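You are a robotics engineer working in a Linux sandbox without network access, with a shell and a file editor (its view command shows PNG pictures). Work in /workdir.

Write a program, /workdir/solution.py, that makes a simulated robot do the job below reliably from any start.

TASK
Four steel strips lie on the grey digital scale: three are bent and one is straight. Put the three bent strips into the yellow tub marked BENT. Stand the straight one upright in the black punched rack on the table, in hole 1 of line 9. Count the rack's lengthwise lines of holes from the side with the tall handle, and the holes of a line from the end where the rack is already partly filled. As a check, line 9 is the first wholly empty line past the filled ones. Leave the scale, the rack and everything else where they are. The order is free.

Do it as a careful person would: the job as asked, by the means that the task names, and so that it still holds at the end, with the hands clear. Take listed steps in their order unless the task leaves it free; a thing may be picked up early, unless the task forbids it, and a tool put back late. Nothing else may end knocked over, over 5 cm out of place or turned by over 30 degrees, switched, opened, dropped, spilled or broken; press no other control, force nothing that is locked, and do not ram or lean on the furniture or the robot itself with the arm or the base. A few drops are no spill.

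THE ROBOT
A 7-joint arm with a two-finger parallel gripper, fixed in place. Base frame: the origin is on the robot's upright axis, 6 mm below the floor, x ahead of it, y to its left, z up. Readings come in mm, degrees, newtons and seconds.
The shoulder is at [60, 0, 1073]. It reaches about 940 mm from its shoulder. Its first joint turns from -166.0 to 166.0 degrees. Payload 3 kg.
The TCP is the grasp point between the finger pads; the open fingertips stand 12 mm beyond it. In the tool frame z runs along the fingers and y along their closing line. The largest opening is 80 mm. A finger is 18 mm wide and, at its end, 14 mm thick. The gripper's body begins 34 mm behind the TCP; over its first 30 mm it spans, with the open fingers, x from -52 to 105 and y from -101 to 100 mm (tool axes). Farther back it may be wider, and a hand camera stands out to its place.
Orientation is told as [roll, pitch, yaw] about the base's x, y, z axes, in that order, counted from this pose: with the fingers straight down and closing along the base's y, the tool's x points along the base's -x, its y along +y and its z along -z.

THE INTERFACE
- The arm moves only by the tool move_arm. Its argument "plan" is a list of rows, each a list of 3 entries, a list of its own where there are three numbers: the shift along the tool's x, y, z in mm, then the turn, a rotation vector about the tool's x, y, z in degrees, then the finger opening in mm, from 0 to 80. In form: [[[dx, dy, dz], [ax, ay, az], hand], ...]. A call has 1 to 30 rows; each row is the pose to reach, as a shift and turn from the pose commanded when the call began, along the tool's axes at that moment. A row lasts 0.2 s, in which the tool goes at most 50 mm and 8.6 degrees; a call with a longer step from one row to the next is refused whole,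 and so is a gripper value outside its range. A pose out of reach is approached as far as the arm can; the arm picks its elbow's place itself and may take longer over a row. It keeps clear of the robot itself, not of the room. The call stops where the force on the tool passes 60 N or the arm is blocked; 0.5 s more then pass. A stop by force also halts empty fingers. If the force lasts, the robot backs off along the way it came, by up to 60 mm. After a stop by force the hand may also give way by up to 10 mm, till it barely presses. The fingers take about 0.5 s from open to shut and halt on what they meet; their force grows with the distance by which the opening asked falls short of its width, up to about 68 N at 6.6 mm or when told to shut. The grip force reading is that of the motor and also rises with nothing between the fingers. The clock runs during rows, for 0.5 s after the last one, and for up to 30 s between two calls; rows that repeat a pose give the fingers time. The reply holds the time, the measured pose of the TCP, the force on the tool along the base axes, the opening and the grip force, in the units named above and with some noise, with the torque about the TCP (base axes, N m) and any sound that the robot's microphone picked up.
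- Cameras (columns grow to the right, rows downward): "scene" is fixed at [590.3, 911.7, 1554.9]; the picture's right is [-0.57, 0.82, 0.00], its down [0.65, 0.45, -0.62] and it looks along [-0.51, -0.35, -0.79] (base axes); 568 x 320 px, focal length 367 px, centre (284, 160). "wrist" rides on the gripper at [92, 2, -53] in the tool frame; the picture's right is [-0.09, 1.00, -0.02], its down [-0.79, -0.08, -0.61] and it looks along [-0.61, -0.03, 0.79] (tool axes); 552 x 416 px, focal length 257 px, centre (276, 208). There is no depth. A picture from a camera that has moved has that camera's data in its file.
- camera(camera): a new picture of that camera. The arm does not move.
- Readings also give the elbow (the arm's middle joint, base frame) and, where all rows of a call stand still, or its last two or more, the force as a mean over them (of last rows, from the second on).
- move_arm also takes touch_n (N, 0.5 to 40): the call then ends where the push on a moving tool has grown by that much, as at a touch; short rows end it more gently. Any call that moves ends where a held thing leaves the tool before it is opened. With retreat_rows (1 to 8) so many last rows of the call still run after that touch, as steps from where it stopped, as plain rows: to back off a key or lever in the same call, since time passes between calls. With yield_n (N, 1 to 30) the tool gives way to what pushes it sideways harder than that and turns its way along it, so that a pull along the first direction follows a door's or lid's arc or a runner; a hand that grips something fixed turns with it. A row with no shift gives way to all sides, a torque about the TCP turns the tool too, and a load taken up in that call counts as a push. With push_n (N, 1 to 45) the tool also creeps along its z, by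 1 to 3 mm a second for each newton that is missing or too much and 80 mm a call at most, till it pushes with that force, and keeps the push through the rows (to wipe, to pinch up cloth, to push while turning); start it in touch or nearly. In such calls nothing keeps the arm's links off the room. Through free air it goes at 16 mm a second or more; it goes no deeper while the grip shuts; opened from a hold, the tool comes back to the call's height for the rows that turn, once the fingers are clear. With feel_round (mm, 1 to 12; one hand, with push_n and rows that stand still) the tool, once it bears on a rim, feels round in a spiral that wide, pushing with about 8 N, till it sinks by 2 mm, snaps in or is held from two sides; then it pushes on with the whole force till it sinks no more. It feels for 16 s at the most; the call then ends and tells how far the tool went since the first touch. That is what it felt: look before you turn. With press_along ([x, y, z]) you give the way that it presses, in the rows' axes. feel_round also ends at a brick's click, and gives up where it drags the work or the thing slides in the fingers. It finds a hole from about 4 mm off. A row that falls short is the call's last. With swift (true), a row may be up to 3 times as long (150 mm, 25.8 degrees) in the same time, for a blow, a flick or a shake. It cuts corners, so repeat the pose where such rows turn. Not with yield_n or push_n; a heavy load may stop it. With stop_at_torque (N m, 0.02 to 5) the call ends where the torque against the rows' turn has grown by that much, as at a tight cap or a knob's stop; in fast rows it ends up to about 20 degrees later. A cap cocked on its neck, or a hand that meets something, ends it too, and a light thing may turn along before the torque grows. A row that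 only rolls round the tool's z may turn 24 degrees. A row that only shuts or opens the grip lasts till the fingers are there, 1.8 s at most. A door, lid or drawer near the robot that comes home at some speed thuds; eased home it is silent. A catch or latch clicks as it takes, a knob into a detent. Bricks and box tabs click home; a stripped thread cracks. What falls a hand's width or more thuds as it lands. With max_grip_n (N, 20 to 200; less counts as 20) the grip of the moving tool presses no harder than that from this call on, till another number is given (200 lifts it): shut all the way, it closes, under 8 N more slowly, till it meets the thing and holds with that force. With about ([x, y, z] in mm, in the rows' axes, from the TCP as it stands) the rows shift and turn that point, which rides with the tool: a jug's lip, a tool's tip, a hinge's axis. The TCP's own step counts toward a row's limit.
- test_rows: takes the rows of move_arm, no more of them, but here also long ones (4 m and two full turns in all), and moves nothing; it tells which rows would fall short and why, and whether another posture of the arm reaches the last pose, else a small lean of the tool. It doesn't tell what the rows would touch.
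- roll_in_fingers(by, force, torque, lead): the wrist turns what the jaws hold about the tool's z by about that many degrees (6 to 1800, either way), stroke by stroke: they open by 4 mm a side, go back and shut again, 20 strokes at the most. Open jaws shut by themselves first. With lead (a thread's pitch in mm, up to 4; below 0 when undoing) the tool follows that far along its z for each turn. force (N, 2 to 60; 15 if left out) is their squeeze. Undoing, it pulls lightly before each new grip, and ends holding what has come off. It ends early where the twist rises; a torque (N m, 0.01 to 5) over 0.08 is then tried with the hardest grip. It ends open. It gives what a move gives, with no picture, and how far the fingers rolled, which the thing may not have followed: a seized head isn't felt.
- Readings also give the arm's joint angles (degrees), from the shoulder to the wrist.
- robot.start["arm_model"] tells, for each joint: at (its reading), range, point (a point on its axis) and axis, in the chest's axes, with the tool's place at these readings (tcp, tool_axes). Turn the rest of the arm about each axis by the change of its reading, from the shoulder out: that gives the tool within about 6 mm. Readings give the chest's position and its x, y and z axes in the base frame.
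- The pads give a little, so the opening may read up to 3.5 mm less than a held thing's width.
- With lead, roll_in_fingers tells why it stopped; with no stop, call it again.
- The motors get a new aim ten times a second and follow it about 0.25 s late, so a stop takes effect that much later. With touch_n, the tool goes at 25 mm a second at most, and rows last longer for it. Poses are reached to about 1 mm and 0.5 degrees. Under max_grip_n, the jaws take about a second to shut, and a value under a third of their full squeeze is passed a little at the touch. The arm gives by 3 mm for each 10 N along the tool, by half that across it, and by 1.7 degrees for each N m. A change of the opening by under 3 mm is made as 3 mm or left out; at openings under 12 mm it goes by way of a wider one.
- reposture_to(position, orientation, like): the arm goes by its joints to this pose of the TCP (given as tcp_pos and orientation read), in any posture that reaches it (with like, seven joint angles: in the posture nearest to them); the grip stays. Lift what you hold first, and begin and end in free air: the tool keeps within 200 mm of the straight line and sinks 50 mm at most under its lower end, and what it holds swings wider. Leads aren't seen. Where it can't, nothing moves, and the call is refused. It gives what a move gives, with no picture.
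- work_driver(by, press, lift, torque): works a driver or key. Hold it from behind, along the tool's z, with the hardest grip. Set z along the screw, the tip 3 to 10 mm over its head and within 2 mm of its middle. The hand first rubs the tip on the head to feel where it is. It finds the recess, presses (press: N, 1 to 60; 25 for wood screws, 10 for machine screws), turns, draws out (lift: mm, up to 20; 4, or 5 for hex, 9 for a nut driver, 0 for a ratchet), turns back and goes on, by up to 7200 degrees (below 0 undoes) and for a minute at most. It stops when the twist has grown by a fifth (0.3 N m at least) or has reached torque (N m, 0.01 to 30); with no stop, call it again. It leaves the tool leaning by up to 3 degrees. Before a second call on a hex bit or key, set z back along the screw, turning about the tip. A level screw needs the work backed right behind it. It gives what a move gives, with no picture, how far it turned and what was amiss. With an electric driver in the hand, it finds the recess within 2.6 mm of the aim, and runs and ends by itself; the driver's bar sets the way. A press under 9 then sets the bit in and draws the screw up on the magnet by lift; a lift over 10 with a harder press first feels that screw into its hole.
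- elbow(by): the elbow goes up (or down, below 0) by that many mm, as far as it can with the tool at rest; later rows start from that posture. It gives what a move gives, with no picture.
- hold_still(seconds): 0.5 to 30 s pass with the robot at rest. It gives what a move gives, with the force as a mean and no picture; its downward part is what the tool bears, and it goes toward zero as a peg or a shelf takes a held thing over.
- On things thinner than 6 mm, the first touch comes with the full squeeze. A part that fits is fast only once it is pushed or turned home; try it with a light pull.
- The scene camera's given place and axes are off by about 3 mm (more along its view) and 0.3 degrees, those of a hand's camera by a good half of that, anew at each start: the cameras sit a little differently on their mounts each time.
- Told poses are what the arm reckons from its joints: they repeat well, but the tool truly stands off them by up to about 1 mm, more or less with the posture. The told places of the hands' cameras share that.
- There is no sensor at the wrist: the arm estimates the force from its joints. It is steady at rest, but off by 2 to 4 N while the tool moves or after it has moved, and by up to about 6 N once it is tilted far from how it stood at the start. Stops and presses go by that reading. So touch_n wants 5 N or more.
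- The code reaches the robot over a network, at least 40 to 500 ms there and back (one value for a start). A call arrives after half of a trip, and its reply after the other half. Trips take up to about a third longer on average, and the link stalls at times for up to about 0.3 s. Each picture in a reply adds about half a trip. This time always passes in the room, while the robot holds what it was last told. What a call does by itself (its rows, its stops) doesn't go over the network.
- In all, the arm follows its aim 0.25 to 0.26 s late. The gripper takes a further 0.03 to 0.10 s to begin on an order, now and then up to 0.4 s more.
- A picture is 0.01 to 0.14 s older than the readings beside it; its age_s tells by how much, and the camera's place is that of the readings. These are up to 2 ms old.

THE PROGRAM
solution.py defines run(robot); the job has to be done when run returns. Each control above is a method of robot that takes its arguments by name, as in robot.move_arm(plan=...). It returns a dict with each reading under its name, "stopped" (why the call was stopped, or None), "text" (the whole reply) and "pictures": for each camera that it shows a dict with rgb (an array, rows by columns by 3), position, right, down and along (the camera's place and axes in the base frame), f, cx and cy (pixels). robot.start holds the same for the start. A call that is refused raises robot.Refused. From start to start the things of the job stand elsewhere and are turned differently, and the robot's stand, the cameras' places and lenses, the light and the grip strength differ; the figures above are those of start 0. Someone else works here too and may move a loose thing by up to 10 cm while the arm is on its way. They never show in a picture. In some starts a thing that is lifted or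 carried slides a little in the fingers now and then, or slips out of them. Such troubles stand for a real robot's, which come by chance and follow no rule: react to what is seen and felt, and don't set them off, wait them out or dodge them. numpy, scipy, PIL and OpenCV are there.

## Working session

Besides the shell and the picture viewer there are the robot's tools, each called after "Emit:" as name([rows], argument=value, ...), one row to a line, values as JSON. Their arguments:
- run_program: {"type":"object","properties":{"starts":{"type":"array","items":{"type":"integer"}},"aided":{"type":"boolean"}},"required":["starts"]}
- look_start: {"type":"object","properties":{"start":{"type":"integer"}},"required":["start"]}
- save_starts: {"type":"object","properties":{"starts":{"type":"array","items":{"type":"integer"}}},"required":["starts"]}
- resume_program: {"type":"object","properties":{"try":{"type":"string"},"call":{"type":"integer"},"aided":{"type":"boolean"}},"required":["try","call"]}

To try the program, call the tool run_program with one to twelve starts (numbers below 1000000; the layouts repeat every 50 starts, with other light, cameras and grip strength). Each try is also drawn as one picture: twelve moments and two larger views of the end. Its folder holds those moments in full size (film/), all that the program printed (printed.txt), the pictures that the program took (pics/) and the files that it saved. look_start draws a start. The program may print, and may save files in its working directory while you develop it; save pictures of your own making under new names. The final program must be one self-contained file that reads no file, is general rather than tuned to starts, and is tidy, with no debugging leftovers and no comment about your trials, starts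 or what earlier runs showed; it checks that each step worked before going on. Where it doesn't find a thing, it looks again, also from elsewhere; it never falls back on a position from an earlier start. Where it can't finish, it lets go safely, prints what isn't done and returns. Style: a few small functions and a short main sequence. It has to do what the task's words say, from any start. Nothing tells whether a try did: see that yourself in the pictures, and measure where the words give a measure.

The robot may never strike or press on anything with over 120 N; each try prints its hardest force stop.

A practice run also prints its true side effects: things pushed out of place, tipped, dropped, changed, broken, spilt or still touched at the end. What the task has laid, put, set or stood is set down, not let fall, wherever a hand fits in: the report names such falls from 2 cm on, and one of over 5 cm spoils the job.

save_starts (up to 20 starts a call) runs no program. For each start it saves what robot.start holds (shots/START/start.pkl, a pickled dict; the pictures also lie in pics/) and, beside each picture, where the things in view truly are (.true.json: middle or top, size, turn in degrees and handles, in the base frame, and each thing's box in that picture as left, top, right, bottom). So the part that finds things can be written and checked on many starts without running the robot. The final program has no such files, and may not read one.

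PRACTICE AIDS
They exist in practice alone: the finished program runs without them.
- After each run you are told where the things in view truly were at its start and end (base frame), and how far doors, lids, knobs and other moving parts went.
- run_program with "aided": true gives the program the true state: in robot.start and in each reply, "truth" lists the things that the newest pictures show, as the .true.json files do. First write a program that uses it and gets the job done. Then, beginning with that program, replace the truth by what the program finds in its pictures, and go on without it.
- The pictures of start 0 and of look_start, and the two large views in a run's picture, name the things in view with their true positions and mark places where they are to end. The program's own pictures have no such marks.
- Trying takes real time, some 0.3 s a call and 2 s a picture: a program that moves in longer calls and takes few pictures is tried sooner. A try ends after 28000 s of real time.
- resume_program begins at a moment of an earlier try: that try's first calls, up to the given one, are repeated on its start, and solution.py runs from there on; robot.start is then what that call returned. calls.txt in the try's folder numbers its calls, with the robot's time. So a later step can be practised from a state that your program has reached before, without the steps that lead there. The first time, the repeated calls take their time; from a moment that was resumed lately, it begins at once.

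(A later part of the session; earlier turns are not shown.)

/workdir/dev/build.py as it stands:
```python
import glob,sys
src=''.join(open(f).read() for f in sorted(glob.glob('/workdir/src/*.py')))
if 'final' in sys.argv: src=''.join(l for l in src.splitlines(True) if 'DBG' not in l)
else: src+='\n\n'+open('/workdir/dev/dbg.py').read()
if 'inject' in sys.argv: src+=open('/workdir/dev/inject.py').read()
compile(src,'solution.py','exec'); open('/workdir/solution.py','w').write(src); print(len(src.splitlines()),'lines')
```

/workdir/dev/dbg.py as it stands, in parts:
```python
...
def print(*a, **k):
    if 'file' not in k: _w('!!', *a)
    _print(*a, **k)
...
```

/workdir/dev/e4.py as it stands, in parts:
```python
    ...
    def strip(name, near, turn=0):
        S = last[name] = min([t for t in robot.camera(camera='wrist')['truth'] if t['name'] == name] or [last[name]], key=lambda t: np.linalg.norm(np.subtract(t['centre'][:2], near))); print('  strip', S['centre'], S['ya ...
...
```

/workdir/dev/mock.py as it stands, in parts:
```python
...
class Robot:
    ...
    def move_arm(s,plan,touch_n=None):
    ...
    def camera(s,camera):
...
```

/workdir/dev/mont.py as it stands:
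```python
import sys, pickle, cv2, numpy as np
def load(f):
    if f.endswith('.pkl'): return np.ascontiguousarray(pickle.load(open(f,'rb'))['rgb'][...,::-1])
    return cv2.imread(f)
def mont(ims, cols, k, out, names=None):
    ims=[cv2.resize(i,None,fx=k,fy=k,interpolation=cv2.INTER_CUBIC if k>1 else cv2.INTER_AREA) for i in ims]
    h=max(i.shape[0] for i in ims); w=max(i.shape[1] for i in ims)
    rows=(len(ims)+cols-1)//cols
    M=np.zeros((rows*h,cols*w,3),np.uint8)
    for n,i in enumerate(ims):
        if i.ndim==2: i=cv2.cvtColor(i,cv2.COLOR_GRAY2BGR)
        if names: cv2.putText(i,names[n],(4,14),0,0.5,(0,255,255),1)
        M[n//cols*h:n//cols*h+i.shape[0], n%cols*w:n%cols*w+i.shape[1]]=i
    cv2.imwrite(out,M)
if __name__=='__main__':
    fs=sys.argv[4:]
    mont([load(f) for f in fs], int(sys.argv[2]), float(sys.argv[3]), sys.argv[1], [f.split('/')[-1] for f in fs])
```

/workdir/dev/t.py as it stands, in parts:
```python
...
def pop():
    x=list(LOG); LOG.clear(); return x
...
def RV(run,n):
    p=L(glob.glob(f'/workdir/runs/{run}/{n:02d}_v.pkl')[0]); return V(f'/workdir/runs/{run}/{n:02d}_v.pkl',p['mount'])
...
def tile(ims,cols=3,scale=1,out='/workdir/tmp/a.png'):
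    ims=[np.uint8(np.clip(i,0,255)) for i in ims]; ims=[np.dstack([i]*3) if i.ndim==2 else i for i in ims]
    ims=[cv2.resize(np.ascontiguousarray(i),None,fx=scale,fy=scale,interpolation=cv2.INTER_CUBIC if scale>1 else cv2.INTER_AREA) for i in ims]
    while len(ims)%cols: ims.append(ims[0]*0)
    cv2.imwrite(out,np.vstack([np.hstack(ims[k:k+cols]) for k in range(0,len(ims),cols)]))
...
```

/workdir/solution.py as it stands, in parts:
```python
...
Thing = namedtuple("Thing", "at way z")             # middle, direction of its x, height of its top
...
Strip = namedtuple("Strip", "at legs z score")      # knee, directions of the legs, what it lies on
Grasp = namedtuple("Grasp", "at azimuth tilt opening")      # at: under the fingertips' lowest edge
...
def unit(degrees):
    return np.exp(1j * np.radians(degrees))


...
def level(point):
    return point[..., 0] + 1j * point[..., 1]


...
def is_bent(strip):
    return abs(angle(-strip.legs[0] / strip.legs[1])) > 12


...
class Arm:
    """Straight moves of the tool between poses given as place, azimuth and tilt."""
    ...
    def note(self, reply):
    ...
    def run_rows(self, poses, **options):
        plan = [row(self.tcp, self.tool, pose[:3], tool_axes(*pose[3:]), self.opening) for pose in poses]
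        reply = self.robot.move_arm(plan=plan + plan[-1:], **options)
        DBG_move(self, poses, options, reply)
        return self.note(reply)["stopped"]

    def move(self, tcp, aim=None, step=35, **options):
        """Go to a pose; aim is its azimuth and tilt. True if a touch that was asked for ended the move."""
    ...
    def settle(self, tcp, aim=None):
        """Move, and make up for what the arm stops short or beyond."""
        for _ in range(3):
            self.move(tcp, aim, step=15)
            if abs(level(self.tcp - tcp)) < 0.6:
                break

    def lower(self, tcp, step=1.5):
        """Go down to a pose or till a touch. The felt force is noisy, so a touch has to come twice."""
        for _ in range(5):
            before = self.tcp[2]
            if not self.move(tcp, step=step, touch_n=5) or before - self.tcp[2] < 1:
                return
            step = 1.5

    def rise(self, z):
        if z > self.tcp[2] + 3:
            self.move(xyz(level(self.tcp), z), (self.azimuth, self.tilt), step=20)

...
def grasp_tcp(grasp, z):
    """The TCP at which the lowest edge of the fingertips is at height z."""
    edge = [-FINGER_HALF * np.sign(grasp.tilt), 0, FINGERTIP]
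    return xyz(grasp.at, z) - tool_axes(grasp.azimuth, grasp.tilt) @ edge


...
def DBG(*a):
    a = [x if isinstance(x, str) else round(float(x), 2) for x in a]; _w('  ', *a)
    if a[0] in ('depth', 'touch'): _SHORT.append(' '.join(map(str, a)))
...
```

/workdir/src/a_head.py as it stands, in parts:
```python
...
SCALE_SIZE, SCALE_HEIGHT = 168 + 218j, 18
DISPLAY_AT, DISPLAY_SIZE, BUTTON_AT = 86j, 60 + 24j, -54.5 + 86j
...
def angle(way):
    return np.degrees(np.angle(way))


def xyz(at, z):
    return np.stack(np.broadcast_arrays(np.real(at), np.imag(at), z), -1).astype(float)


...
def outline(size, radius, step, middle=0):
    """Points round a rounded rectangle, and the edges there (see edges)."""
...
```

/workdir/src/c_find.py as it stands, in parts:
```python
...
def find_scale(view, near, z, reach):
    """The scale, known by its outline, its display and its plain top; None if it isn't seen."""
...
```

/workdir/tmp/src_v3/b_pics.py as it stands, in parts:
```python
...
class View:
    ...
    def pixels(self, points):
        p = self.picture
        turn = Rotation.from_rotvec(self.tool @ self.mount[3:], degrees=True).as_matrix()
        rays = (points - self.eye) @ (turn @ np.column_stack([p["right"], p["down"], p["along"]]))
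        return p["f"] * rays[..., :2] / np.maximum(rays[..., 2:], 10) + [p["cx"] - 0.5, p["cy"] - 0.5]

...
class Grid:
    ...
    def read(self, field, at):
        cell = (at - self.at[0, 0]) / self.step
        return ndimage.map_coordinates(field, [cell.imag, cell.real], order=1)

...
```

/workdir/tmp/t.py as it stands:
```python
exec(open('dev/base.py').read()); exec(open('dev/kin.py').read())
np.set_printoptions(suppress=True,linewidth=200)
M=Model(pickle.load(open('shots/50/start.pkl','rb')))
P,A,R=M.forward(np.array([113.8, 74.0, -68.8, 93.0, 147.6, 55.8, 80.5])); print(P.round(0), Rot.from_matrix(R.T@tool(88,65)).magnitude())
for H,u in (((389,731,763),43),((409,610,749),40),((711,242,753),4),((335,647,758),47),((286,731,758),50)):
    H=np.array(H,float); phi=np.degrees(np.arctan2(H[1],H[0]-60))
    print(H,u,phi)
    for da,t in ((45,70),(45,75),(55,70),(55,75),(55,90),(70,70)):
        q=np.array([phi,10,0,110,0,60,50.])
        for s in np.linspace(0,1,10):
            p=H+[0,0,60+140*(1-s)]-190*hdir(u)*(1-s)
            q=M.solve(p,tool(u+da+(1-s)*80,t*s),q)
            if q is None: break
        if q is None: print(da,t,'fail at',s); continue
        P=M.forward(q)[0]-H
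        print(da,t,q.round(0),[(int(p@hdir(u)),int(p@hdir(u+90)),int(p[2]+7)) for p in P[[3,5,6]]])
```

Emit:
run_program(starts=[57,16,17,19,20,21])

```text
start 57: the program ran to its end; ended at 244 s after 132 calls; force stops 0; side effects: none; picture: runs/026_start57/film.png
truly, at the start (base frame, mm): fallen strip middle [214.0, 533.0, 764.0], turned -82.0 degrees; next free hole in row nine top [395.0, 581.0, 752.0], turned 41.0 degrees; bent strip middle [269.0, 421.0, 764.0], turned 129.0 degrees; reject tub middle [53.0, 675.0, 770.0], turned 147.0 degrees; bent strip middle [191.0, 468.0, 764.0], turned -124.0 degrees; bent strip middle [273.0, 492.0, 764.0], turned -166.0 degrees; digital scale tare button middle [140.0, 492.0, 764.0], slid to -0.0 (shut 0.0, open 2.0); digital scale middle [241.0, 480.0, 754.0], turned -129.0 degrees; steel strip middle [298.0, 586.0, 750.0], turned 163.0 degrees; steel strip middle [306.0, 602.0, 758.0], turned -176.0 degrees; steel strip middle [294.0, 611.0, 755.0], turned 172.0 degrees; steel strip middle [267.0, 619.0, 749.0], turned 171.0 degrees; steel strip middle [295.0, 622.0, 759.0], turned 171.0 degrees; steel strip middle [302.0, 620.0, 760.0], turned 161.0 degrees; steel strip middle [304.0, 581.0, 746.0], turned 160.0 degrees; steel strip middle [305.0, 587.0, 747.0], turned 174.0 degrees
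truly, at the end (base frame, mm): fallen strip middle [396.0, 582.0, 784.0], turned 75.0 degrees; next free hole in row nine top [395.0, 581.0, 752.0], turned 41.0 degrees; bent strip middle [74.0, 660.0, 750.0], turned 43.0 degrees; reject tub middle [53.0, 675.0, 770.0], turned 147.0 degrees; bent strip middle [54.0, 676.0, 750.0], turned -149.0 degrees; bent strip middle [33.0, 688.0, 750.0], turned -138.0 degrees; steel strip middle [382.0, 597.0, 784.0], turned -49.0 degrees; steel strip middle [370.0, 609.0, 784.0], turned -105.0 degrees; steel strip middle [381.0, 606.0, 784.0], turned -106.0 degrees; steel strip middle [394.0, 604.0, 784.0], turned 8.0 degrees; steel strip middle [368.0, 623.0, 784.0], turned 131.0 degrees; steel strip middle [379.0, 620.0, 784.0], turned 131.0 degrees; steel strip middle [358.0, 627.0, 784.0], turned -107.0 degrees; steel strip middle [390.0, 616.0, 784.0], turned -49.0 degrees; steel strip middle [404.0, 602.0, 784.0], turned -107.0 degrees; steel strip middle [401.0, 612.0, 784.0], turned -172.0 degrees
truly, parts that move: digital scale tare button slides from 0 (shut) to 2 (open) mm: -0 at the start, -0 to -0 on the way, -0 at the end
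end 3 True (396.6+580.9j) 795.7 touch 0.96|touch 0.1|touch -0.3|touch 0.1|touch -4.35|depth -1.0 0.0 41.28 318

start 16: the program ran to its end; ended at 467 s after 246 calls; force stops 0; side effects: bent was dropped, not set down; bent strip was let fall 6 cm into its place; picture: runs/026_start16/film.png
truly, at the start (base frame, mm): fallen strip middle [506.0, 299.0, 763.0], turned 51.0 degrees; next free hole in row nine top [720.0, 260.0, 751.0], turned 1.0 degrees; bent strip middle [575.0, 328.0, 763.0], turned 17.0 degrees; reject tub middle [476.0, 564.0, 769.0], turned 108.0 degrees; bent strip middle [594.0, 212.0, 763.0], turned -39.0 degrees; bent strip middle [489.0, 248.0, 763.0], turned -40.0 degrees; digital scale tare button middle [460.0, 375.0, 763.0], slid to -0.0 (shut 0.0, open 2.0)
truly, at the end (base frame, mm): fallen strip middle [720.0, 259.0, 783.0], turned 39.0 degrees; next free hole in row nine top [720.0, 260.0, 751.0], turned 1.0 degrees; bent strip middle [469.0, 585.0, 749.0], turned 8.0 degrees; reject tub middle [476.0, 565.0, 769.0], turned 108.0 degrees; steel strip middle [754.0, 269.0, 783.0], turned -32.0 degrees; steel strip middle [766.0, 271.0, 783.0], turned 34.0 degrees; steel strip middle [741.0, 271.0, 783.0], turned -147.0 degrees; steel strip middle [760.0, 279.0, 783.0], turned 148.0 degrees; steel strip middle [770.0, 279.0, 783.0], turned 34.0 degrees; steel strip middle [744.0, 281.0, 783.0], turned 148.0 degrees; steel strip middle [734.0, 279.0, 783.0], turned -32.0 degrees; steel strip middle [753.0, 289.0, 783.0], turned -32.0 degrees; steel strip middle [765.0, 288.0, 783.0], turned 91.0 degrees; steel strip middle [786.0, 279.0, 783.0], turned 148.0 degrees; steel strip middle [739.0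, 291.0, 783.0], turned -89.0 degrees; steel strip middle [778.0, 292.0, 783.0], turned 91.0 degrees
truly, parts that move: digital scale tare button slides from 0 (shut) to 2 (open) mm: -0 at the start, -0 to -0 on the way, -0 at the end
A step didn't work: the strip slipped out of the fingers.
A step didn't work: the fingers shut on nothing.
A step didn't work: the fingers shut on nothing.
A step didn't work: no strip is found that can be taken.
A step didn't work: no strip is found that can be taken.
A step didn't work: no strip is found that can be taken.
A step didn't work: no strip is found that can be taken.
A step didn't work: no strip is found that can be taken.
Not done: only 2 of the 3 bent strips are known to be in the tub.
end 2 True (720.9+259.4j) 793.1 touch 0.1|touch 0.1|touch -0.4|touch 1.81|touch 1.71|touch 0.1|touch -5.15|depth -1.0 0.0 -4.22|depth -3.5 0.0 38.64 619

start 17: the program ran to its end; ended at 268 s after 132 calls; force stops 0; side effects: none; picture: runs/026_start17/film.png
truly, at the start (base frame, mm): fallen strip middle [641.0, 207.0, 775.0], turned -115.0 degrees; next free hole in row nine top [777.0, 248.0, 763.0], turned 3.0 degrees; bent strip middle [607.0, 187.0, 775.0], turned -107.0 degrees; reject tub middle [571.0, 447.0, 781.0], turned 1.0 degrees; bent strip middle [572.0, 302.0, 775.0], turned -82.0 degrees; bent strip middle [601.0, 254.0, 775.0], turned 168.0 degrees; digital scale tare button middle [523.0, 329.0, 776.0], slid to -0.0 (shut 0.0, open 2.0); digital scale middle [580.0, 244.0, 765.0], turned -178.0 degrees
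truly, at the end (base frame, mm): fallen strip middle [779.0, 249.0, 795.0], turned 37.0 degrees; next free hole in row nine top [777.0, 248.0, 763.0], turned 3.0 degrees; bent strip middle [548.0, 440.0, 761.0], turned -98.0 degrees; reject tub middle [571.0, 447.0, 781.0], turned 1.0 degrees; bent strip middle [594.0, 447.0, 761.0], turned -112.0 degrees; bent strip middle [574.0, 443.0, 761.0], turned 108.0 degrees; steel strip middle [797.0, 260.0, 795.0], turned -144.0 degrees; steel strip middle [790.0, 267.0, 795.0], turned -29.0 degrees; steel strip middle [810.0, 259.0, 795.0], turned -29.0 degrees; steel strip middle [776.0, 269.0, 795.0], turned -87.0 degrees; steel strip middle [800.0, 270.0, 795.0], turned 151.0 degrees; steel strip middle [781.0, 277.0, 795.0], turned -143.0 degrees; steel strip middle [823.0, 261.0, 795.0], turned 37.0 degrees; steel strip middle [816.0, 269.0, 795.0], turned 151.0 degrees; steel strip middle [795.0, 280.0, 795.0], turned -87.0 degrees; steel strip middle [809.0, 278.0, 795.0], turned -29.0 degrees
truly, parts that move: digital scale tare button slides from 0 (shut) to 2 (open) mm: -0 at the start, -0 to -0 on the way, -0 at the end
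end 3 True (777.7+248.2j) 807.6 touch 0.94|touch 0.0|touch -0.1|touch 0.0|touch -4.55|depth -1.0 0.0 42.9 341

start 19: the simulator could not run this start; take another

start 20: the program ran to its end; ended at 541 s after 264 calls; force stops 0; side effects: bent strip was let fall 5 cm into its place; picture: runs/026_start20/film.png
truly, at the start (base frame, mm): fallen strip middle [140.0, 601.0, 761.0], turned 30.0 degrees; next free hole in row nine top [393.0, 697.0, 749.0], turned 42.0 degrees; bent strip middle [209.0, 609.0, 761.0], turned -39.0 degrees; reject tub middle [30.0, 756.0, 767.0], turned -47.0 degrees; bent strip middle [173.0, 563.0, 761.0], turned 84.0 degrees; bent strip middle [256.0, 574.0, 761.0], turned 50.0 degrees; digital scale tare button middle [124.0, 630.0, 761.0], slid to -0.0 (shut 0.0, open 2.0)
truly, at the end (base frame, mm): fallen strip middle [394.0, 696.0, 781.0], turned -99.0 degrees; next free hole in row nine top [393.0, 697.0, 749.0], turned 42.0 degrees; bent strip middle [22.0, 751.0, 747.0], turned -36.0 degrees; reject tub middle [30.0, 756.0, 767.0], turned -47.0 degrees; bent strip middle [11.0, 776.0, 748.0], turned -159.0 degrees; bent strip middle [32.0, 756.0, 749.0], turned -120.0 degrees; steel strip middle [402.0, 718.0, 781.0], turned -106.0 degrees; steel strip middle [413.0, 726.0, 781.0], turned 9.0 degrees; steel strip middle [392.0, 720.0, 781.0], turned 9.0 degrees; steel strip middle [379.0, 712.0, 781.0], turned -48.0 degrees; steel strip middle [398.0, 728.0, 781.0], turned -170.0 degrees; steel strip middle [378.0, 721.0, 781.0], turned -105.0 degrees; steel strip middle [421.0, 735.0, 781.0], turned 75.0 degrees; steel strip middle [411.0, 737.0, 781.0], turned -170.0 degrees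; steel strip middle [387.0, 732.0, 781.0], turned -48.0 degrees; steel strip middle [399.0, 740.0, 781.0], turned 10.0 degrees
truly, parts that move: digital scale tare button slides from 0 (shut) to 2 (open) mm: -0 at the start, -0 to -0 on the way, -0 at the end
A step didn't work: the strip slipped out of the fingers.
A step didn't work: the strip slipped out of the fingers.
A step didn't work: the strip slipped out of the fingers.
A step didn't work: the scale has been moved.
A step didn't work: no strip is found that can be taken.
A step didn't work: no strip is found that can be taken.
A step didn't work: no strip is found that can be taken.
A step didn't work: no strip is found that can be taken.
A step didn't work: no strip is found that can be taken.
A step didn't work: the strip slipped out of the fingers.
A step didn't work: the strip isn't seen where it lay.
Not done: only 2 of the 3 bent strips are known to be in the tub.
end 2 True (393.8+696.4j) 792.5 touch 0.55|touch -0.2|touch -0.1|touch -0.1|touch -0.2|touch 0.1|touch -0.2|touch -5.05|depth -1.0 0.0 41.57 682

start 21: the simulator could not run this start; take another
```

```bash
cd /workdir && for s in 16 20; do echo == $s; grep -B6 "slipped" runs/026_start$s/log.txt | grep -v "touch\| T err" | sed 's/ F \[[^]]*\]//; s/ q \[[^]]*\]//' | cut -c1-150; done; echo; grep -A75 -m1 "slipped" runs/026_start16/log.txt | grep -v "^go\|snap\|figure" | cut -c1-200 | head -30
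```

```text
== 16
   grip 2.5 4.2 497.6 240.2 774.1 21.7 42.6 None
   grip 0.0 4.1 497.6 240.2 774.1 35.0 43.8 None
go [497.6, 240.2, 818.1, 336.0, -0.1] 3  err [-0.5, -0.3, 0.2] w 4.1 t 45.1 
go [507.7, 349.5, 818.1, 279.4, 0.0] 8  err [0.1, 0.4, -0.8] w 4.1 t 47.5 
go [474.6, 550.7, 810.1, 279.4, 0.0] 9  err [20.6, -117.2, 4.5] w 0.0 t 48.9 stopped in row 4: the held thing left the tool; the commande
!! A step didn't work: the strip slipped out of the fingers.
== 20
   grip 2.5 4.3 175.4 573.5 772.6 19.0 46.9 None
   grip 0.0 4.1 175.4 573.5 772.6 31.0 48.3 None
go [175.4, 573.5, 816.6, 291.6, -0.0] 3  err [0.3, 0.2, -0.5] w 0.0 t 49.9 stopped in row 4: the held thing left the tool; the commande
!! A step didn't work: the strip slipped out of the fingers.
--
go [37.7, 744.5, 808.4, 319.5, 0.0] 8  err [0.1, 0.7, 0.6] w 4.1 t 83.8 
snap 14 104
   figure 0.72 0.71 -0.3 0.46
   tub 0.72
   tub at 31.93 754.71 -46.21 792.4
go [26.5, 777.7, 808.4, 403.8, 0.0] 12  err [6.1, -17.7, 0.1] w 0.0 t 86.5 stopped in row 6: the held thing left the tool; the commande
!! A step didn't work: the strip slipped out of the fingers.
--
   grip 2.5 4.3 264.1 583.5 772.3 19.9 115.8 None
   grip 0.0 4.1 264.2 583.5 772.4 31.3 117.2 None
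go [264.2, 583.5, 816.4, 250.5, -0.0] 3  err [-0.7, -0.3, 0.5] w 0.0 t 118.5 stopped in row 4: the held thing left the tool; the commande
!! A step didn't work: the strip slipped out of the fingers.
--
   grip 2.5 4.3 140.4 599.5 772.6 18.8 401.5 None
   grip 0.0 4.1 140.4 599.5 772.6 31.2 402.9 None
go [140.4, 599.5, 817.6, 390.0, 0.1] 3  err [-0.5, -0.4, -0.4] w 4.1 t 404.5 
go [232.6, 585.3, 817.2, 390.0, 0.1] 4  err [-0.1, -0.2, 0.3] w 4.1 t 406.3 
go [232.0, 584.9, 817.6, 227.7, 0.0] 22  err [-0.9, 0.9, 0.0] w 0.0 t 409.4 stopped in row 13: the held thing left the tool; the command
!! A step didn't work: the strip slipped out of the fingers.

!! A step didn't work: the strip slipped out of the fingers.
   grip 14.0 14.0 495.0 433.4 814.6 0.1 50.2 None
   scale 0.57
   strips S0.74@505+298j B0.57@575+323j B0.50@590+208j
   grasp 7.5 1.08 586.16 329.85 209.48 0.0 20.0
   hover 0.51 0.79
   touch 0.1
   grip 2.5 4.2 586.7 330.5 774.3 21.6 72.0 None
   grip 0.0 4.1 586.7 330.4 774.3 35.0 73.2 None
   tub 0.8
   tub at 475.99 565.18 -71.1 794.3
   grip 14.0 14.0 481.8 588.5 766.9 0.0 88.2 None
   tub 1.13
   tub at 477.99 561.61 109.68 794.3
   scale 0.58
   strips S0.70@505+298j B0.50@590+207j
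   grasp 7.5 1.08 602.31 203.95 -15.52 0.0 20.0
   hover 0.56 1.33
   touch -0.4
   grip 2.5 4.2 601.8 204.7 774.0 21.6 111.3 None
   grip 0.0 4.1 601.8 204.7 774.0 35.4 112.5 None
   tub 0.68
   tub at 476.41 561.96 109.99 794.0
   grip 14.0 14.0 466.0 564.6 766.6 0.0 127.1 None
   tub 0.9
   tub at 476.46 563.96 109.25 794.0
```

View /workdir/runs/026_start16/film.png

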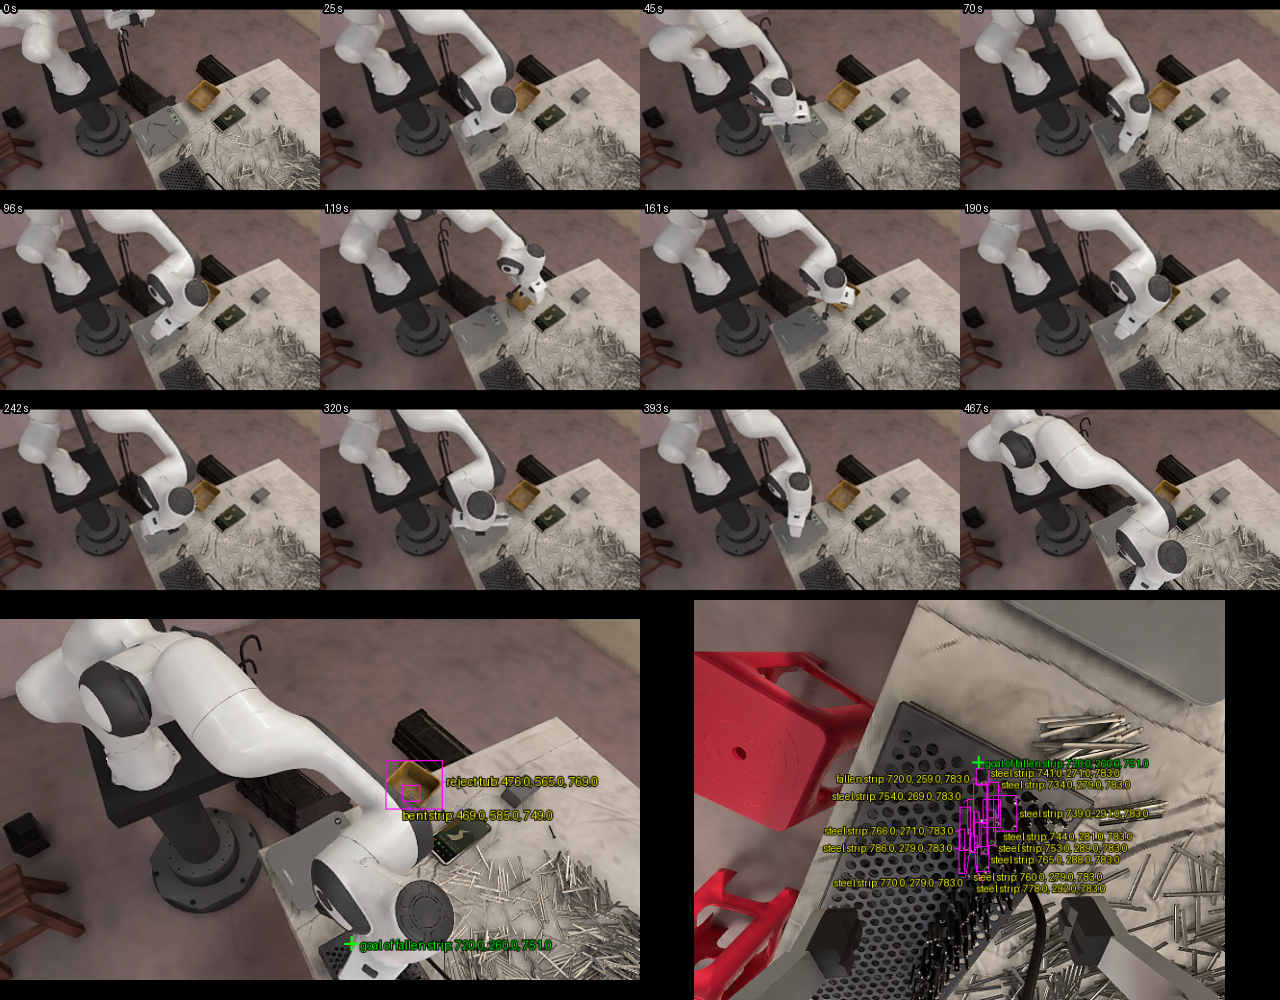

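```bash
cd /workdir && for d in runs/009* runs/010* runs/016* runs/017* runs/018_start5 runs/024* runs/026*; do echo "$d slips $(grep -c slipped $d/log.txt): $(grep 'grip 0.0' $d/log.txt | awk '{printf "%s/%s ", $3, $7}')"; done; grep -B8 -A12 "scale has been" runs/026_start20/log.txt | grep -v "^go" | cut -c1-160;  grep -B3 "isn't seen where" runs/026_start20/log.txt | cut -c1-160; grep -A22 "scale has been" runs/026_start20/log.txt | grep strips; grep -B8 -m1 "no strip is" runs/026_start20/log.txt | grep -v ^go | cut -c1-200
```

```text
runs/009_start0 slips 0: 8.1/ 5.8/ 6.5/ 3.5/ 
runs/009_start27 slips 0: 5.8/ 8.2/ 6.5/ 3.6/ 
runs/009_start59 slips 0: 3.8/ 6.8/ 8.2/ 0.0/ 0.0/ 0.0/ 0.0/ 3.8/ 3.8/ 
runs/010_start104 slips 0: 5.9/ 6.8/ 8.1/ 3.7/ 
runs/010_start109 slips 0: 3.7/ 6.5/ 7.9/ 3.6/ 
runs/010_start118 slips 0: 6.1/ 6.8/ 8.4/ 4.0/ 
runs/010_start127 slips 0: 6.0/ 8.3/ 6.9/ 3.9/ 
runs/010_start140 slips 0: 6.5/ 7.1/ 8.5/ 4.1/ 
runs/010_start147 slips 0: 8.4/ 6.1/ 6.7/ 3.8/ 
runs/010_start150 slips 0: 7.0/ 8.4/ 6.2/ 4.1/ 
runs/010_start154 slips 1: 5.8/ 6.6/ 6.6/ 7.8/ 3.5/ 
runs/016_start1 slips 0: 8.0/ 5.8/ 3.8/ 3.5/ 
runs/016_start2 slips 3: 8.5/ 6.2/ 7.0/ 4.2/ 4.2/ 4.4/ 4.2/ 
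runs/017_start109 slips 1: 3.7/ 6.4/ 6.6/ 8.0/ 3.7/ 3.7/ 
runs/017_start2 slips 1: 8.5/ 6.2/ 6.9/ 4.2/ 4.2/ 4.3/ 
runs/018_start5 slips 0: 6.3/ 8.2/ 6.6/ 4.0/ 4.0/ 
runs/024_start11 slips 0: 5.7/ 3.8/ 6.5/ 3.8/ 3.8/ 
runs/024_start12 slips 0: 0.0/ 3.7/ 8.1/ 6.6/ 3.7/ 4.0/ 
runs/024_start7 slips 0: 6.1/ 6.9/ 8.4/ 4.0/ 4.2/ 
runs/026_start16 slips 1: 4.1/35.0 4.1/35.0 4.1/35.4 0.0/27.0 0.0/27.6 4.1/34.7 4.1/34.9 
runs/026_start17 slips 0: 3.8/53.0 3.8/53.0 3.8/52.6 3.8/53.0 3.8/53.0 
runs/026_start20 slips 4: 4.1/31.0 4.1/31.2 4.1/31.3 4.1/31.1 4.1/31.4 4.1/31.2 4.1/30.8 4.1/31.0 
runs/026_start57 slips 0: 4.1/36.8 4.1/36.9 4.1/36.9 4.1/36.5 4.1/37.2 
snap 27 214
   figure 0.46 0.39 0.44 0.35
   scale 0.46
snap 28 218
   figure 0.58 0.49 -0.04 0.39
   scale 0.58
   scale at 221.44 597.37 38.3 760.37
!! A step didn't work: the scale has been moved.
snap 29 221
snap 30 224
snap 31 226
   figure 0.47 0.45 -0.66 0.29
   scale 0.47
   strips S0.62@140+600j B0.48@261+571j S0.39@268+521j
   grasp 7.5 1.08 250.8 563.08 -141.21 0.0 20.0
snap 32 236
go [268.6, 520.1, 839.6, 398.3, 0.0] 18  err [-0.1, 0.4, -0.3] F [-1.6, -1.7, 0.8] w 19.7 q [55, 24, 13, 125, -10, 32, -143] t 430.8 
snap 72 533
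   hover 0.19 0.67
!! A step didn't work: the strip isn't seen where it lay.
   strips S0.62@140+600j B0.48@261+571j S0.39@268+521j
snap 39 299
snap 40 302
   strips
   strips
   strips B0.57@29+758j B0.51@9+781j
   strips
!! A step didn't work: no strip is found that can be taken.
```

```bash
cd /workdir && for r in 017_start2 017_start109 018_start5; do echo == $r; grep "truth fallen\|depth\|grip 0.0" runs/$r/log.txt | tail -9 | cut -c1-130; done; for r in 010_start154 016_start2 017_start109 017_start2; do echo == $r; grep -B1 -A0 "grip 0.0\|slipped" runs/$r/log.txt >/dev/null; python3 - <<E
import re
t=None;g=None
for l in open('runs/$r/log.txt'):
    m=re.search(r' t ([\d.]+)',l)
    if m: t=float(m.group(1))
    if 'grip 0.0' in l: g=t+1.3
    if 'slipped' in l: print('slip after',round(t-g,1),end='; '); g=None
    if g and l.strip().startswith('grip 1'): print('ok',round(t-g,1),end='; '); g=None
print()
E
done; ls runs/009_start0/*.pkl | wc -l; grep -c truth runs/0*/log.txt | grep -v ":0" | tr '\n' ' '
```

```text
== 017_start2
   truth fallen strip [344.0, 595.0, 849.0] tool [-22.2  -0.2  20. ] 95.0 92
   truth fallen strip [387.0, 681.0, 844.0] tool [-22.2   0.4  19.6] 82.0 92
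   truth fallen strip [389.0, 681.0, 840.0] tool [-22.1   0.4  19.6] 81.0 93
   depth 0.0 0.0 0.37
   truth fallen strip [388.0, 681.0, 830.0] tool [-22.   -0.2  19.7] 80.0 92
   truth fallen strip [388.0, 680.0, 834.0] tool [-22.4  -0.2  19.3] -88.0 89
   depth -3.0 0.0 43.31
   truth fallen strip [388.0, 681.0, 787.0] tool [-22.   -0.1  19.7] -94.0 89
!! end 3 True (387.9+678.9j) 798.1 touch 1.15|touch 0.0|touch 0.1|touch 0.0|touch -0.1|touch -4.95|depth 0.0 0.0 0.37|depth -3.0 0
== 017_start109
   truth fallen strip [253.0, 643.0, 851.0] tool [-22.1  -0.2  19.7] -78.0 92
   truth fallen strip [287.0, 733.0, 847.0] tool [-22.8  -0.3  19.7] -98.0 93
   truth fallen strip [287.0, 733.0, 842.0] tool [-22.9  -0.   20. ] -90.0 92
   depth 0.0 0.0 -0.57
   truth fallen strip [287.0, 733.0, 833.0] tool [-22.4   0.1  20.2] -91.0 92
   truth fallen strip [287.0, 732.0, 837.0] tool [-22.5   0.3  19.6] 98.0 89
   depth -3.0 0.0 41.98
   truth fallen strip [287.0, 732.0, 791.0] tool [-21.9  -0.4  19.5] 85.0 89
!! end 3 True (286.7+730.9j) 800.6 touch 2.29|touch 0.0|touch -0.1|touch -0.2|touch -0.2|touch -4.65|depth 0.0 0.0 -0.57|depth -3.
== 018_start5
   truth fallen strip [360.0, 653.0, 849.0] tool [-21.9   2.4  18.2] 81.0 91
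   truth fallen strip [404.0, 740.0, 846.0] tool [-21.4   2.9  19.3] 65.0 91
   truth fallen strip [404.0, 739.0, 840.0] tool [-21.9   2.3  18.7] 49.0 91
   depth -1.0 0.0 0.0
   truth fallen strip [404.0, 739.0, 831.0] tool [-21.7   2.3  18.4] 45.0 90
   truth fallen strip [403.0, 738.0, 834.0] tool [-22.2   2.8  18.7] -90.0 88
   depth -3.5 0.0 43.05
   truth fallen strip [404.0, 738.0, 788.0] tool [-21.6   2.9  18.7] -88.0 88
!! end 3 True (400.9+737.8j) 798.2 touch 0.26|touch 0.1|touch 0.3|touch -0.6|touch -5.15|depth -1.0 0.0 0.0|depth -3.5 0.0 43.05 3
== 010_start154
ok 12.4; slip after 3.7; ok 12.4; ok 12.9; ok 22.0; 
== 016_start2
ok 10.1; ok 11.0; ok 9.8; slip after 4.9; slip after 68.6; ok 9.1; slip after 13.6; 
== 017_start109
ok 9.9; slip after 1.3; ok 13.1; ok 9.6; ok 12.2; ok 32.7; 
== 017_start2
ok 10.0; ok 11.2; ok 9.8; slip after 6.4; ok 14.9; ok 28.3; 
33
runs/009_start0/log.txt:5 runs/009_start27/log.txt:5 runs/009_start59/log.txt:6 runs/010_start104/log.txt:5 runs/010_start109/log.txt:5 runs/010_start118/log.txt:5 runs/010_start127/log.txt:5 runs/010_start140/log.txt:5 runs/010_start147/log.txt:5 runs/010_start150/log.txt:5 runs/010_start154/log.txt:5 runs/011_start109/log.txt:2 runs/011_start118/log.txt:1 runs/011_start147/log.txt:3 runs/011_start150/log.txt:2 runs/017_start109/log.txt:11 runs/017_start2/log.txt:11 runs/018_start5/log.txt:9 runs/021_start7/log.txt:1 
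```

```bash
cd /workdir && for r in runs/009* runs/010* runs/017*; do echo "$r $(grep 'truth ' $r/log.txt | head -5 | sed 's/.*tool//' | awk '{$(NF-1)="";printf "%s;", $0}')"; done | cut -c6-200; python3 - <<'E'
exec(open('dev/t.py').read())
v=RV('026_start20',31); v2=RV('026_start20',27)
ims=[]
for n in (8,19,27,31):
    v=RV('026_start20',n); pop(); f=find_scale(v,221+597j,760.4,260); print(n,pop(),f and (np.round(f.at),round(angle(f.way)),round(f.z)))
    im=v.rgb[...,::-1].copy()
    if f:
        for p in v.pixels(xyz(f.at+f.way*np.r_[outline(SCALE_SIZE,18,8)[0],outline(DISPLAY_SIZE,1,8,DISPLAY_AT)[0]],f.z)): cv2.circle(im,tuple(int(x) for x in p),1,(0,0,255),-1)
    ims.append(im)
tile(ims,2,0.8)
E
```

```text
009_start0 [-0.5 -3.9 11.1]  0;[ 0.9 -2.5 10.6]  0;[ 1.4 -3.3 11. ]  0;[-19.4 0.2 21.3]  90;[-19.3 0.1 21.1]  90;
009_start27 [-0.2 1.5 11.1]  0;[-4.5 4.4 11.3]  1;[-6.4 3.8 11.9]  0;[-20.4 0.8 21.8]  90;[-19.9 -0.5 21.6]  90;
009_start59 [-26. -3. 11.3]  0;[-8. -4.2 11. ]  0;[-1.2 -4.7 11.3]  1;[-10.7 -2.9 9.4]  3;[-18.1 0. 22.6]  93;
010_start104 [ 0.1 -0.4 11.3]  0;[-0.5 -1.5 10.7]  1;[ 1.7 4.8 11.1]  0;[-14.5 -1. 20.6]  90;[-14.2 -1.5 19.6]  90;
010_start109 [-26.3 -3.3 10.8]  0;[-2.2 -3.8 11.1]  0;[-2.3 -4.4 10.2]  0;[-19.3 -0. 23.6]  93;[-18.3 0.2 24.4]  93;
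010_start118 [-2.2 1.5 9.9]  0;[-0.5 -4.1 10.2]  0;[-4.4 -5.7 10.4]  0;[-16.9 0.7 23.4]  92;[-16.8 0.9 23. ]  93;
010_start127 [-5.6 2.2 11. ]  0;[-0.4 4.5 10.6]  0;[-0.2 2.9 10.9]  0;[-20. 0.1 22.7]  91;[-20.4 -0.7 22.7]  91;
010_start140 [ 0.1 -2.5 9.9]  0;[-0.4 -3.3 10.2]  0;[-1.3 4.1 10.7]  0;[-20.9 -0. 20.7]  91;[-21.6 -0.3 20.2]  91;
010_start147 [-0.3 -3.8 11.6]  0;[-0.1 -1.9 11.9]  0;[ 0.8 -3.1 11.4]  0;[-18.9 0.2 21.3]  90;[-18.9 0.8 21. ]  90;
010_start150 [ 0.9 -3.5 11.1]  0;[ 0.6 -4.2 11. ]  0;[ 0.1 -2. 10.5]  0;[-18.8 -0. 21.6]  90;[-18.9 -0.3 21.8]  90;
010_start154 [ 4. -2.5 11.2]  0;[-0.2 2.3 10.3]  0;[ 1.8 3.9 10.5]  1;[-18.9 0.8 21.4]  90;[-19.2 0.1 22. ]  90;
017_start109 [-27.2 -3. 13.6]  5;[-1.1 -3.6 11.3]  0;[-1.6 -4.2 10.7]  0;[-22.9 1. 19. ]  2;[-22.6 0.1 19.9]  93;
017_start2 [ 2.1 -4.1 11.7]  1;[-1.7 -1.9 11.5]  0;[ 1.9 2.7 11.8]  0;[-21.5 -0.3 20.1]  2;[-22. -0.2 20.2]  92;
8 [['figure', 0.46, 0.4, 2.28, 0.29], ['scale', 0.46]] (np.complex128(222+591j), 39, 766)
19 [['figure', 0.52, 0.46, -0.07, 0.3], ['scale', 0.52]] (np.complex128(220+597j), 39, 760)
27 [['figure', 0.46, 0.39, 2.42, 0.36], ['scale', 0.46]] (np.complex128(223+594j), 39, 766)
31 [['figure', 0.47, 0.45, -0.76, 0.29], ['scale', 0.47]] (np.complex128(227+589j), 39, 759)
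```

View /workdir/tmp/a.png

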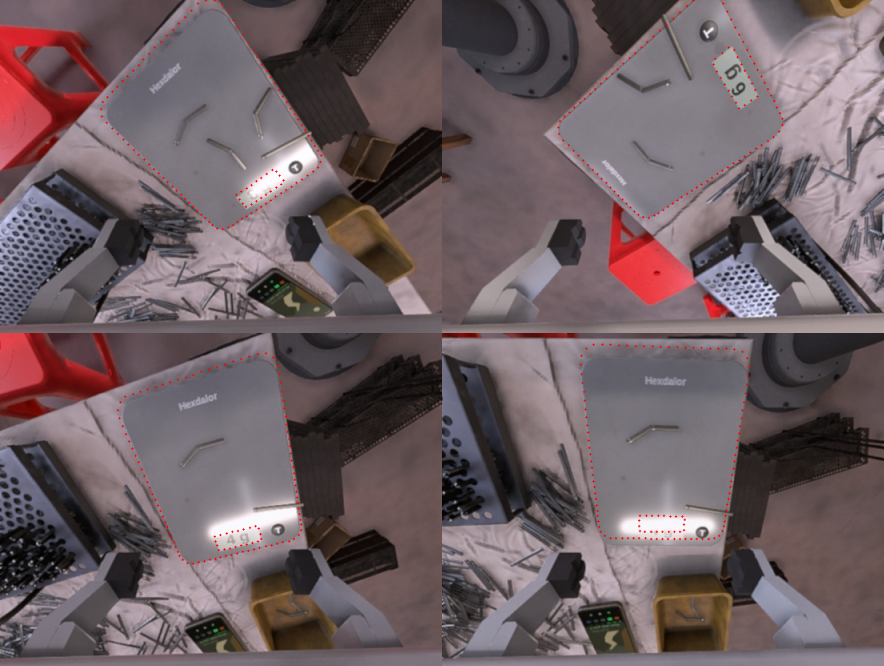

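```bash
cd /workdir && python3 dev/build.py && cat >> solution.py <<'E'

def run(robot):
    arm = Arm(robot, robot.start); last = [None]
    def strip():
        for b in robot.camera(camera='wrist')['truth']:
            if b['name'] == 'fallen strip': last[0] = complex(*b['centre'][:2]), (b['yaw'] - 290 + 90) % 180 - 90 + 290, b['centre'][2], b['tilt']
        return last[0]
    def still(o, n=3, **k):
        arm.opening = o; r = arm.note(robot.move_arm(plan=[[[0,0,0],[0,0,0],float(o)]]*n, **k))
        return f"{r['gripper_width']}/{r['gripper_force']} F{r['wrist_force'][2]} {r['stopped'] or ''}"
    T, Z = 746, 764
    arm.opening = 20
    arm.move(np.array([513, 253, 860.]), (278, 0)); at, az, _, _ = strip(); g = Grasp(at, az, 0, 20)
    arm.settle(grasp_tcp(g, Z + 8)); arm.lower(grasp_tcp(g, Z - 8)); print('scale touch', arm.tcp[2] - 12 - Z); still(2.5); arm.rise(830)
    arm.move(np.array([592, 452, 830.]), (335, 0)); arm.lower(np.array([592, 452, T + 16.]), step=4); still(20); arm.rise(830)
    for tilt, ask, press in ((0, 3, 0), (0, 3, 2), (10, 3, 0), (10, 3, 2), (0, 2.5, 4), (25, 3, 2), (10, 2.5, 4)):
        at, az, _, _ = strip(); g = Grasp(at, az, tilt, 14)
        try:
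            arm.opening = 14; arm.move(grasp_tcp(g, T + 70), (az, tilt)); arm.settle(grasp_tcp(g, T + 12)); arm.lower(grasp_tcp(g, T - 8)); z0 = arm.tcp[2] - grasp_tcp(g, T)[2]
            if press: arm.run_rows([np.r_[arm.tcp - [0, 0, press * k / 3], arm.azimuth, arm.tilt] for k in (1, 2, 3)])
            z1 = arm.tcp[2] - grasp_tcp(g, T)[2]
            a = still(ask); print(tilt, ask, press, 'touch', round(z0, 1), round(z1, 1), a, end=' | ')
            arm.move(arm.tcp + [0, 0, 15], step=5); b = still(ask, 8); print(b, strip()[2:], end='')
            arm.lower(grasp_tcp(g, T + 4), step=3)
        except Trouble as e: print(str(e)[:70], end='')
        print(); still(16); arm.rise(830); arm.move(arm.tcp, (az, 0))
    raise RuntimeError('end of experiment')
E
```

```text
1169 lines
```

Emit:
run_program(starts=[27], aided=true)

```text
start 27: the program crashed; ended at 17 s after 8 calls; force stops 0; side effects: none; picture: runs/027_start27/film.png
truly, at the start (base frame, mm): fallen strip middle [513.0, 253.0, 765.0], turned -82.0 degrees; next free hole in row nine top [711.0, 242.0, 753.0], turned 4.0 degrees; bent strip middle [517.0, 191.0, 765.0], turned 46.0 degrees; reject tub middle [469.0, 504.0, 771.0], turned 96.0 degrees; bent strip middle [468.0, 253.0, 765.0], turned 26.0 degrees; bent strip middle [586.0, 273.0, 765.0], turned 18.0 degrees; digital scale middle [522.0, 268.0, 755.0], turned -164.0 degrees; digital scale tare button middle [445.0, 335.0, 765.0], slid to -0.0 (shut 0.0, open 2.0); steel strip middle [636.0, 304.0, 752.0], turned 127.0 degrees; steel strip middle [638.0, 296.0, 747.0], turned 124.0 degrees; steel strip middle [642.0, 301.0, 748.0], turned 137.0 degrees; steel strip middle [651.0, 312.0, 751.0], turned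 132.0 degrees; steel strip middle [646.0, 318.0, 750.0], turned 158.0 degrees; steel strip middle [648.0, 314.0, 748.0], turned 125.0 degrees; steel strip middle [661.0, 307.0, 752.0], turned 125.0 degrees; steel strip middle [724.0, 261.0, 785.0], turned -28.0 degrees
truly, at the end (base frame, mm): fallen strip middle [544.0, 336.0, 765.0], turned -52.0 degrees; bent strip middle [517.0, 191.0, 765.0], turned 46.0 degrees; reject tub middle [469.0, 504.0, 771.0], turned 96.0 degrees; bent strip middle [468.0, 253.0, 765.0], turned 26.0 degrees; bent strip middle [586.0, 273.0, 765.0], turned 18.0 degrees; steel strip middle [622.0, 409.0, 747.0], turned 175.0 degrees; steel strip middle [639.0, 337.0, 747.0], turned 148.0 degrees; steel strip middle [646.0, 341.0, 749.0], turned 137.0 degrees; steel strip middle [660.0, 371.0, 747.0], turned 153.0 degrees; steel strip middle [646.0, 318.0, 750.0], turned 158.0 degrees; steel strip middle [636.0, 304.0, 752.0], turned 127.0 degrees; steel strip middle [660.0, 338.0, 750.0], turned 137.0 degrees; steel strip middle [648.0, 314.0, 748.0], turned 125.0 degrees; steel strip middle [651.0, 312.0, 751.0], turned 132.0 degrees; steel strip middle [642.0, 301.0, 748.0], turned 137.0 degrees; digital scale middle [522.0, 268.0, 755.0], turned -164.0 degrees
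truly, parts that move: digital scale tare button slides from 0 (shut) to 2 (open) mm: -0 at the start, -0 to -0 on the way, -0 at the end
scale touch -0.20000000000004547
Traceback (most recent call last):
  File "solution.py", line 1184, in run
    arm.move(np.array([592, 452, 830.]), (335, 0)); arm.lower(np.array([592, 452, T + 16.]), step=4); still(20); arm.rise(830)
    ~~~~~~~~^^^^^^^^^^^^^^^^^^^^^^^^^^^^^^^^^^^^^^
  File "solution.py", line 564, in move
    raise Trouble(f"a move ended early ({stopped or 'the hand presses on something'})")
<run_path>.Trouble: a move ended early (stopped in row 6: the held thing left the tool; the commanded pose is now the measured one)
```

```bash
cd /workdir && python3 dev/build.py && cat > dev/exp_grip.py <<'E'

def run(robot):
    arm = Arm(robot, robot.start); SC = []
    def strips():
        out = []
        for b in robot.camera(camera='wrist')['truth']:
            if b['name'] == 'digital scale': SC[:] = [Thing(complex(*b['centre'][:2]), -unit(b['yaw']), b['foot_top_z'][1])]
            if b['name'] not in ('bent strip','fallen strip'): continue
            c=complex(*b['centre'][:2]); w=unit(b['yaw'])
            if b['name']=='bent strip':
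                half=np.degrees(np.arcsin((b['size'][1]-4.7)/32)); out.append(Strip(c-(b['size'][1]/2-2.4)*1j*w,(w*unit(half),-w*unit(-half)),b['foot_top_z'][0],b))
            else: out.append(Strip(c,(w,-w),b['foot_top_z'][0],b))
        return out
    def still(o, n=3, **k):
        arm.opening = o; r = arm.note(robot.move_arm(plan=[[[0,0,0],[0,0,0],float(o)]]*n, **k))
        return f"{r['gripper_width']}/{r['gripper_force']}"
    def wander(n):
        p0, az, tl = arm.tcp.copy(), arm.azimuth, arm.tilt; t0 = arm.DBG['clock']
        for k in range(n):
            ph = np.linspace(0, 2 * np.pi, 29)[1:]
            st = arm.run_rows([np.r_[p0 + [10 * np.sin(3 * a), 10 * np.sin(4 * a), 0], az + 25 * np.sin(a), tl] for a in ph])
            print(arm.width, end=' ')
            if st: print('LOST', round(arm.DBG['clock'] - t0, 1), end=' '); return
        b = min(strips(), key=lambda s: abs(s.at - level(arm.tcp))).score; print(((b['centre'] - arm.tcp) @ arm.tool).round(1), b['tilt'], end='')
    for k, out, cap, ask in TRIALS:
        arm.opening = 20; arm.move(np.array(VIEW[:3], float), VIEW[3:]); S = strips(); s = S[k]; still(20, 1, max_grip_n=cap)
        way = s.legs[0] if out else s.legs[0] - s.legs[1]
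        az = (angle(way) - 300 + 90) % 180 - 90 + 300
        g = Grasp(s.at + (out * way if out else 2 * sum(s.legs)), az, 0, 20)
        print('bent' if is_bent(s) else 'straight', 'out', out, 'cap', cap, 'ask', ask, end=': ')
        try:
            arm.move(grasp_tcp(g, s.z + 30), (az, 0)); arm.settle(grasp_tcp(g, s.z + 8)); arm.lower(grasp_tcp(g, s.z - 8)); z = arm.tcp[2]
            print(still(2.5), still(ask), end=' | '); arm.move(arm.tcp + [0, 0, 40]); wander(3)
            arm.lower(xyz(level(arm.tcp), z + 2), step=4)
        except Trouble as e: print(str(e)[:70], end='')
        print(); still(20); arm.rise(800)
    raise RuntimeError('end of experiment')
E
cat dev/exp_grip.py >> solution.py; cat >> solution.py <<'E'
VIEW = (207, 627, 924, 236, 16)
TRIALS = [(0, 0, 200, 2.5), (1, 13, 200, 2.5), (0, 0, 30, 0), (1, 13, 30, 0), (2, 0, 30, 0), (0, 0, 200, 0), (1, 13, 200, 0), (0, 0, 200, 2.5), (2, 13, 30, 0), (0, 0, 30, 0)]
E
```

```text
1169 lines
```

Emit:
run_program(starts=[12], aided=true)

```text
start 12: the program crashed; ended at 395 s after 166 calls; force stops 0; side effects: bent strip was let fall 4 cm into its place; bent strip was let fall 3 cm into its place; picture: runs/028_start12/film.png
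truly, at the start (base frame, mm): fallen strip middle [169.0, 540.0, 762.0], turned 143.0 degrees; next free hole in row nine top [306.0, 748.0, 750.0], turned 53.0 degrees; bent strip middle [109.0, 558.0, 762.0], turned 149.0 degrees; reject tub middle [28.0, 723.0, 768.0], turned 47.0 degrees; bent strip middle [128.0, 606.0, 762.0], turned -5.0 degrees; bent strip middle [218.0, 580.0, 762.0], turned -110.0 degrees; digital scale middle [179.0, 596.0, 752.0], turned -127.0 degrees
truly, at the end (base frame, mm): fallen strip middle [176.0, 551.0, 762.0], turned 156.0 degrees; next free hole in row nine top [306.0, 748.0, 750.0], turned 53.0 degrees; bent strip middle [153.0, 555.0, 762.0], turned 150.0 degrees; reject tub middle [28.0, 723.0, 768.0], turned 47.0 degrees; bent strip middle [144.0, 615.0, 762.0], turned 14.0 degrees; bent strip middle [218.0, 580.0, 762.0], turned -111.0 degrees; digital scale middle [180.0, 596.0, 752.0], turned -127.0 degrees; digital scale tare button middle [78.0, 605.0, 762.0], slid to -0.0 (shut 0.0, open 2.0); steel strip middle [218.0, 729.0, 744.0], turned 173.0 degrees; steel strip middle [211.0, 732.0, 748.0], turned 176.0 degrees; steel strip middle [214.0, 749.0, 755.0], turned -164.0 degrees; steel strip middle [203.0, 752.0, 757.0], turned 169.0 degrees; steel strip middle [199.0, 751.0, 744.0], turned -163.0 degrees; steel strip middle [188.0, 756.0, 744.0], turned -163.0 degrees; steel strip middle [189.0, 762.0, 746.0], turned -178.0 degrees; steel strip middle [206.0, 770.0, 747.0], turned 168.0 degrees
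truly, parts that move: digital scale tare button slides from 0 (shut) to 2 (open) mm: -0 at the start, -0 to -0 on the way, -0 at the end
straight out 0 cap 200 ask 2.5: 4.2/22.4 4.2/23.5 | 4.2 4.2 4.2 [ 0.5  0.6 11.7] 0
bent out 13 cap 200 ask 2.5: 4.2/22.8 4.2/22.8 | 2.0 LOST 3.7 
straight out 0 cap 30 ask 0: 4.2/22.8 4.0/31.4 | 4.0 4.0 4.0 [-0.2  0.4 11.6] 0
bent out 13 cap 30 ask 0: 4.2/23.6 4.0/30.7 | 4.0 4.0 0.0 LOST 18.1 
bent out 0 cap 30 ask 0: 8.4/38.2 8.4/38.5 | 6.6 6.4 6.4 [ 4.6 -4.3 11.9] 0
straight out 0 cap 200 ask 0: 2.9/0.0 0.0/40.5 | 0.0 0.0 0.0 [-0.3 -3.4 53.9] 0
bent out 13 cap 200 ask 0: 2.0/0.1 0.0/40.0 | 0.0 0.0 0.0 [12.1  2.9 53.3] 180
straight out 0 cap 200 ask 2.5: 2.0/0.0 2.0/0.0 | 2.0 2.0 2.0 [-0.6 -7.7 53.6] 0
bent out 13 cap 30 ask 0: 4.2/23.1 4.0/31.4 | 4.0 0.0 LOST 7.6 
straight out 0 cap 30 ask 0: 4.0/0.1 0.0/31.0 | 0.0 0.0 0.0 [ 1.  -2.9 52.3] 0
Traceback (most recent call last):
  File "solution.py", line 1206, in run
    raise RuntimeError('end of experiment')
RuntimeError: end of experiment
```

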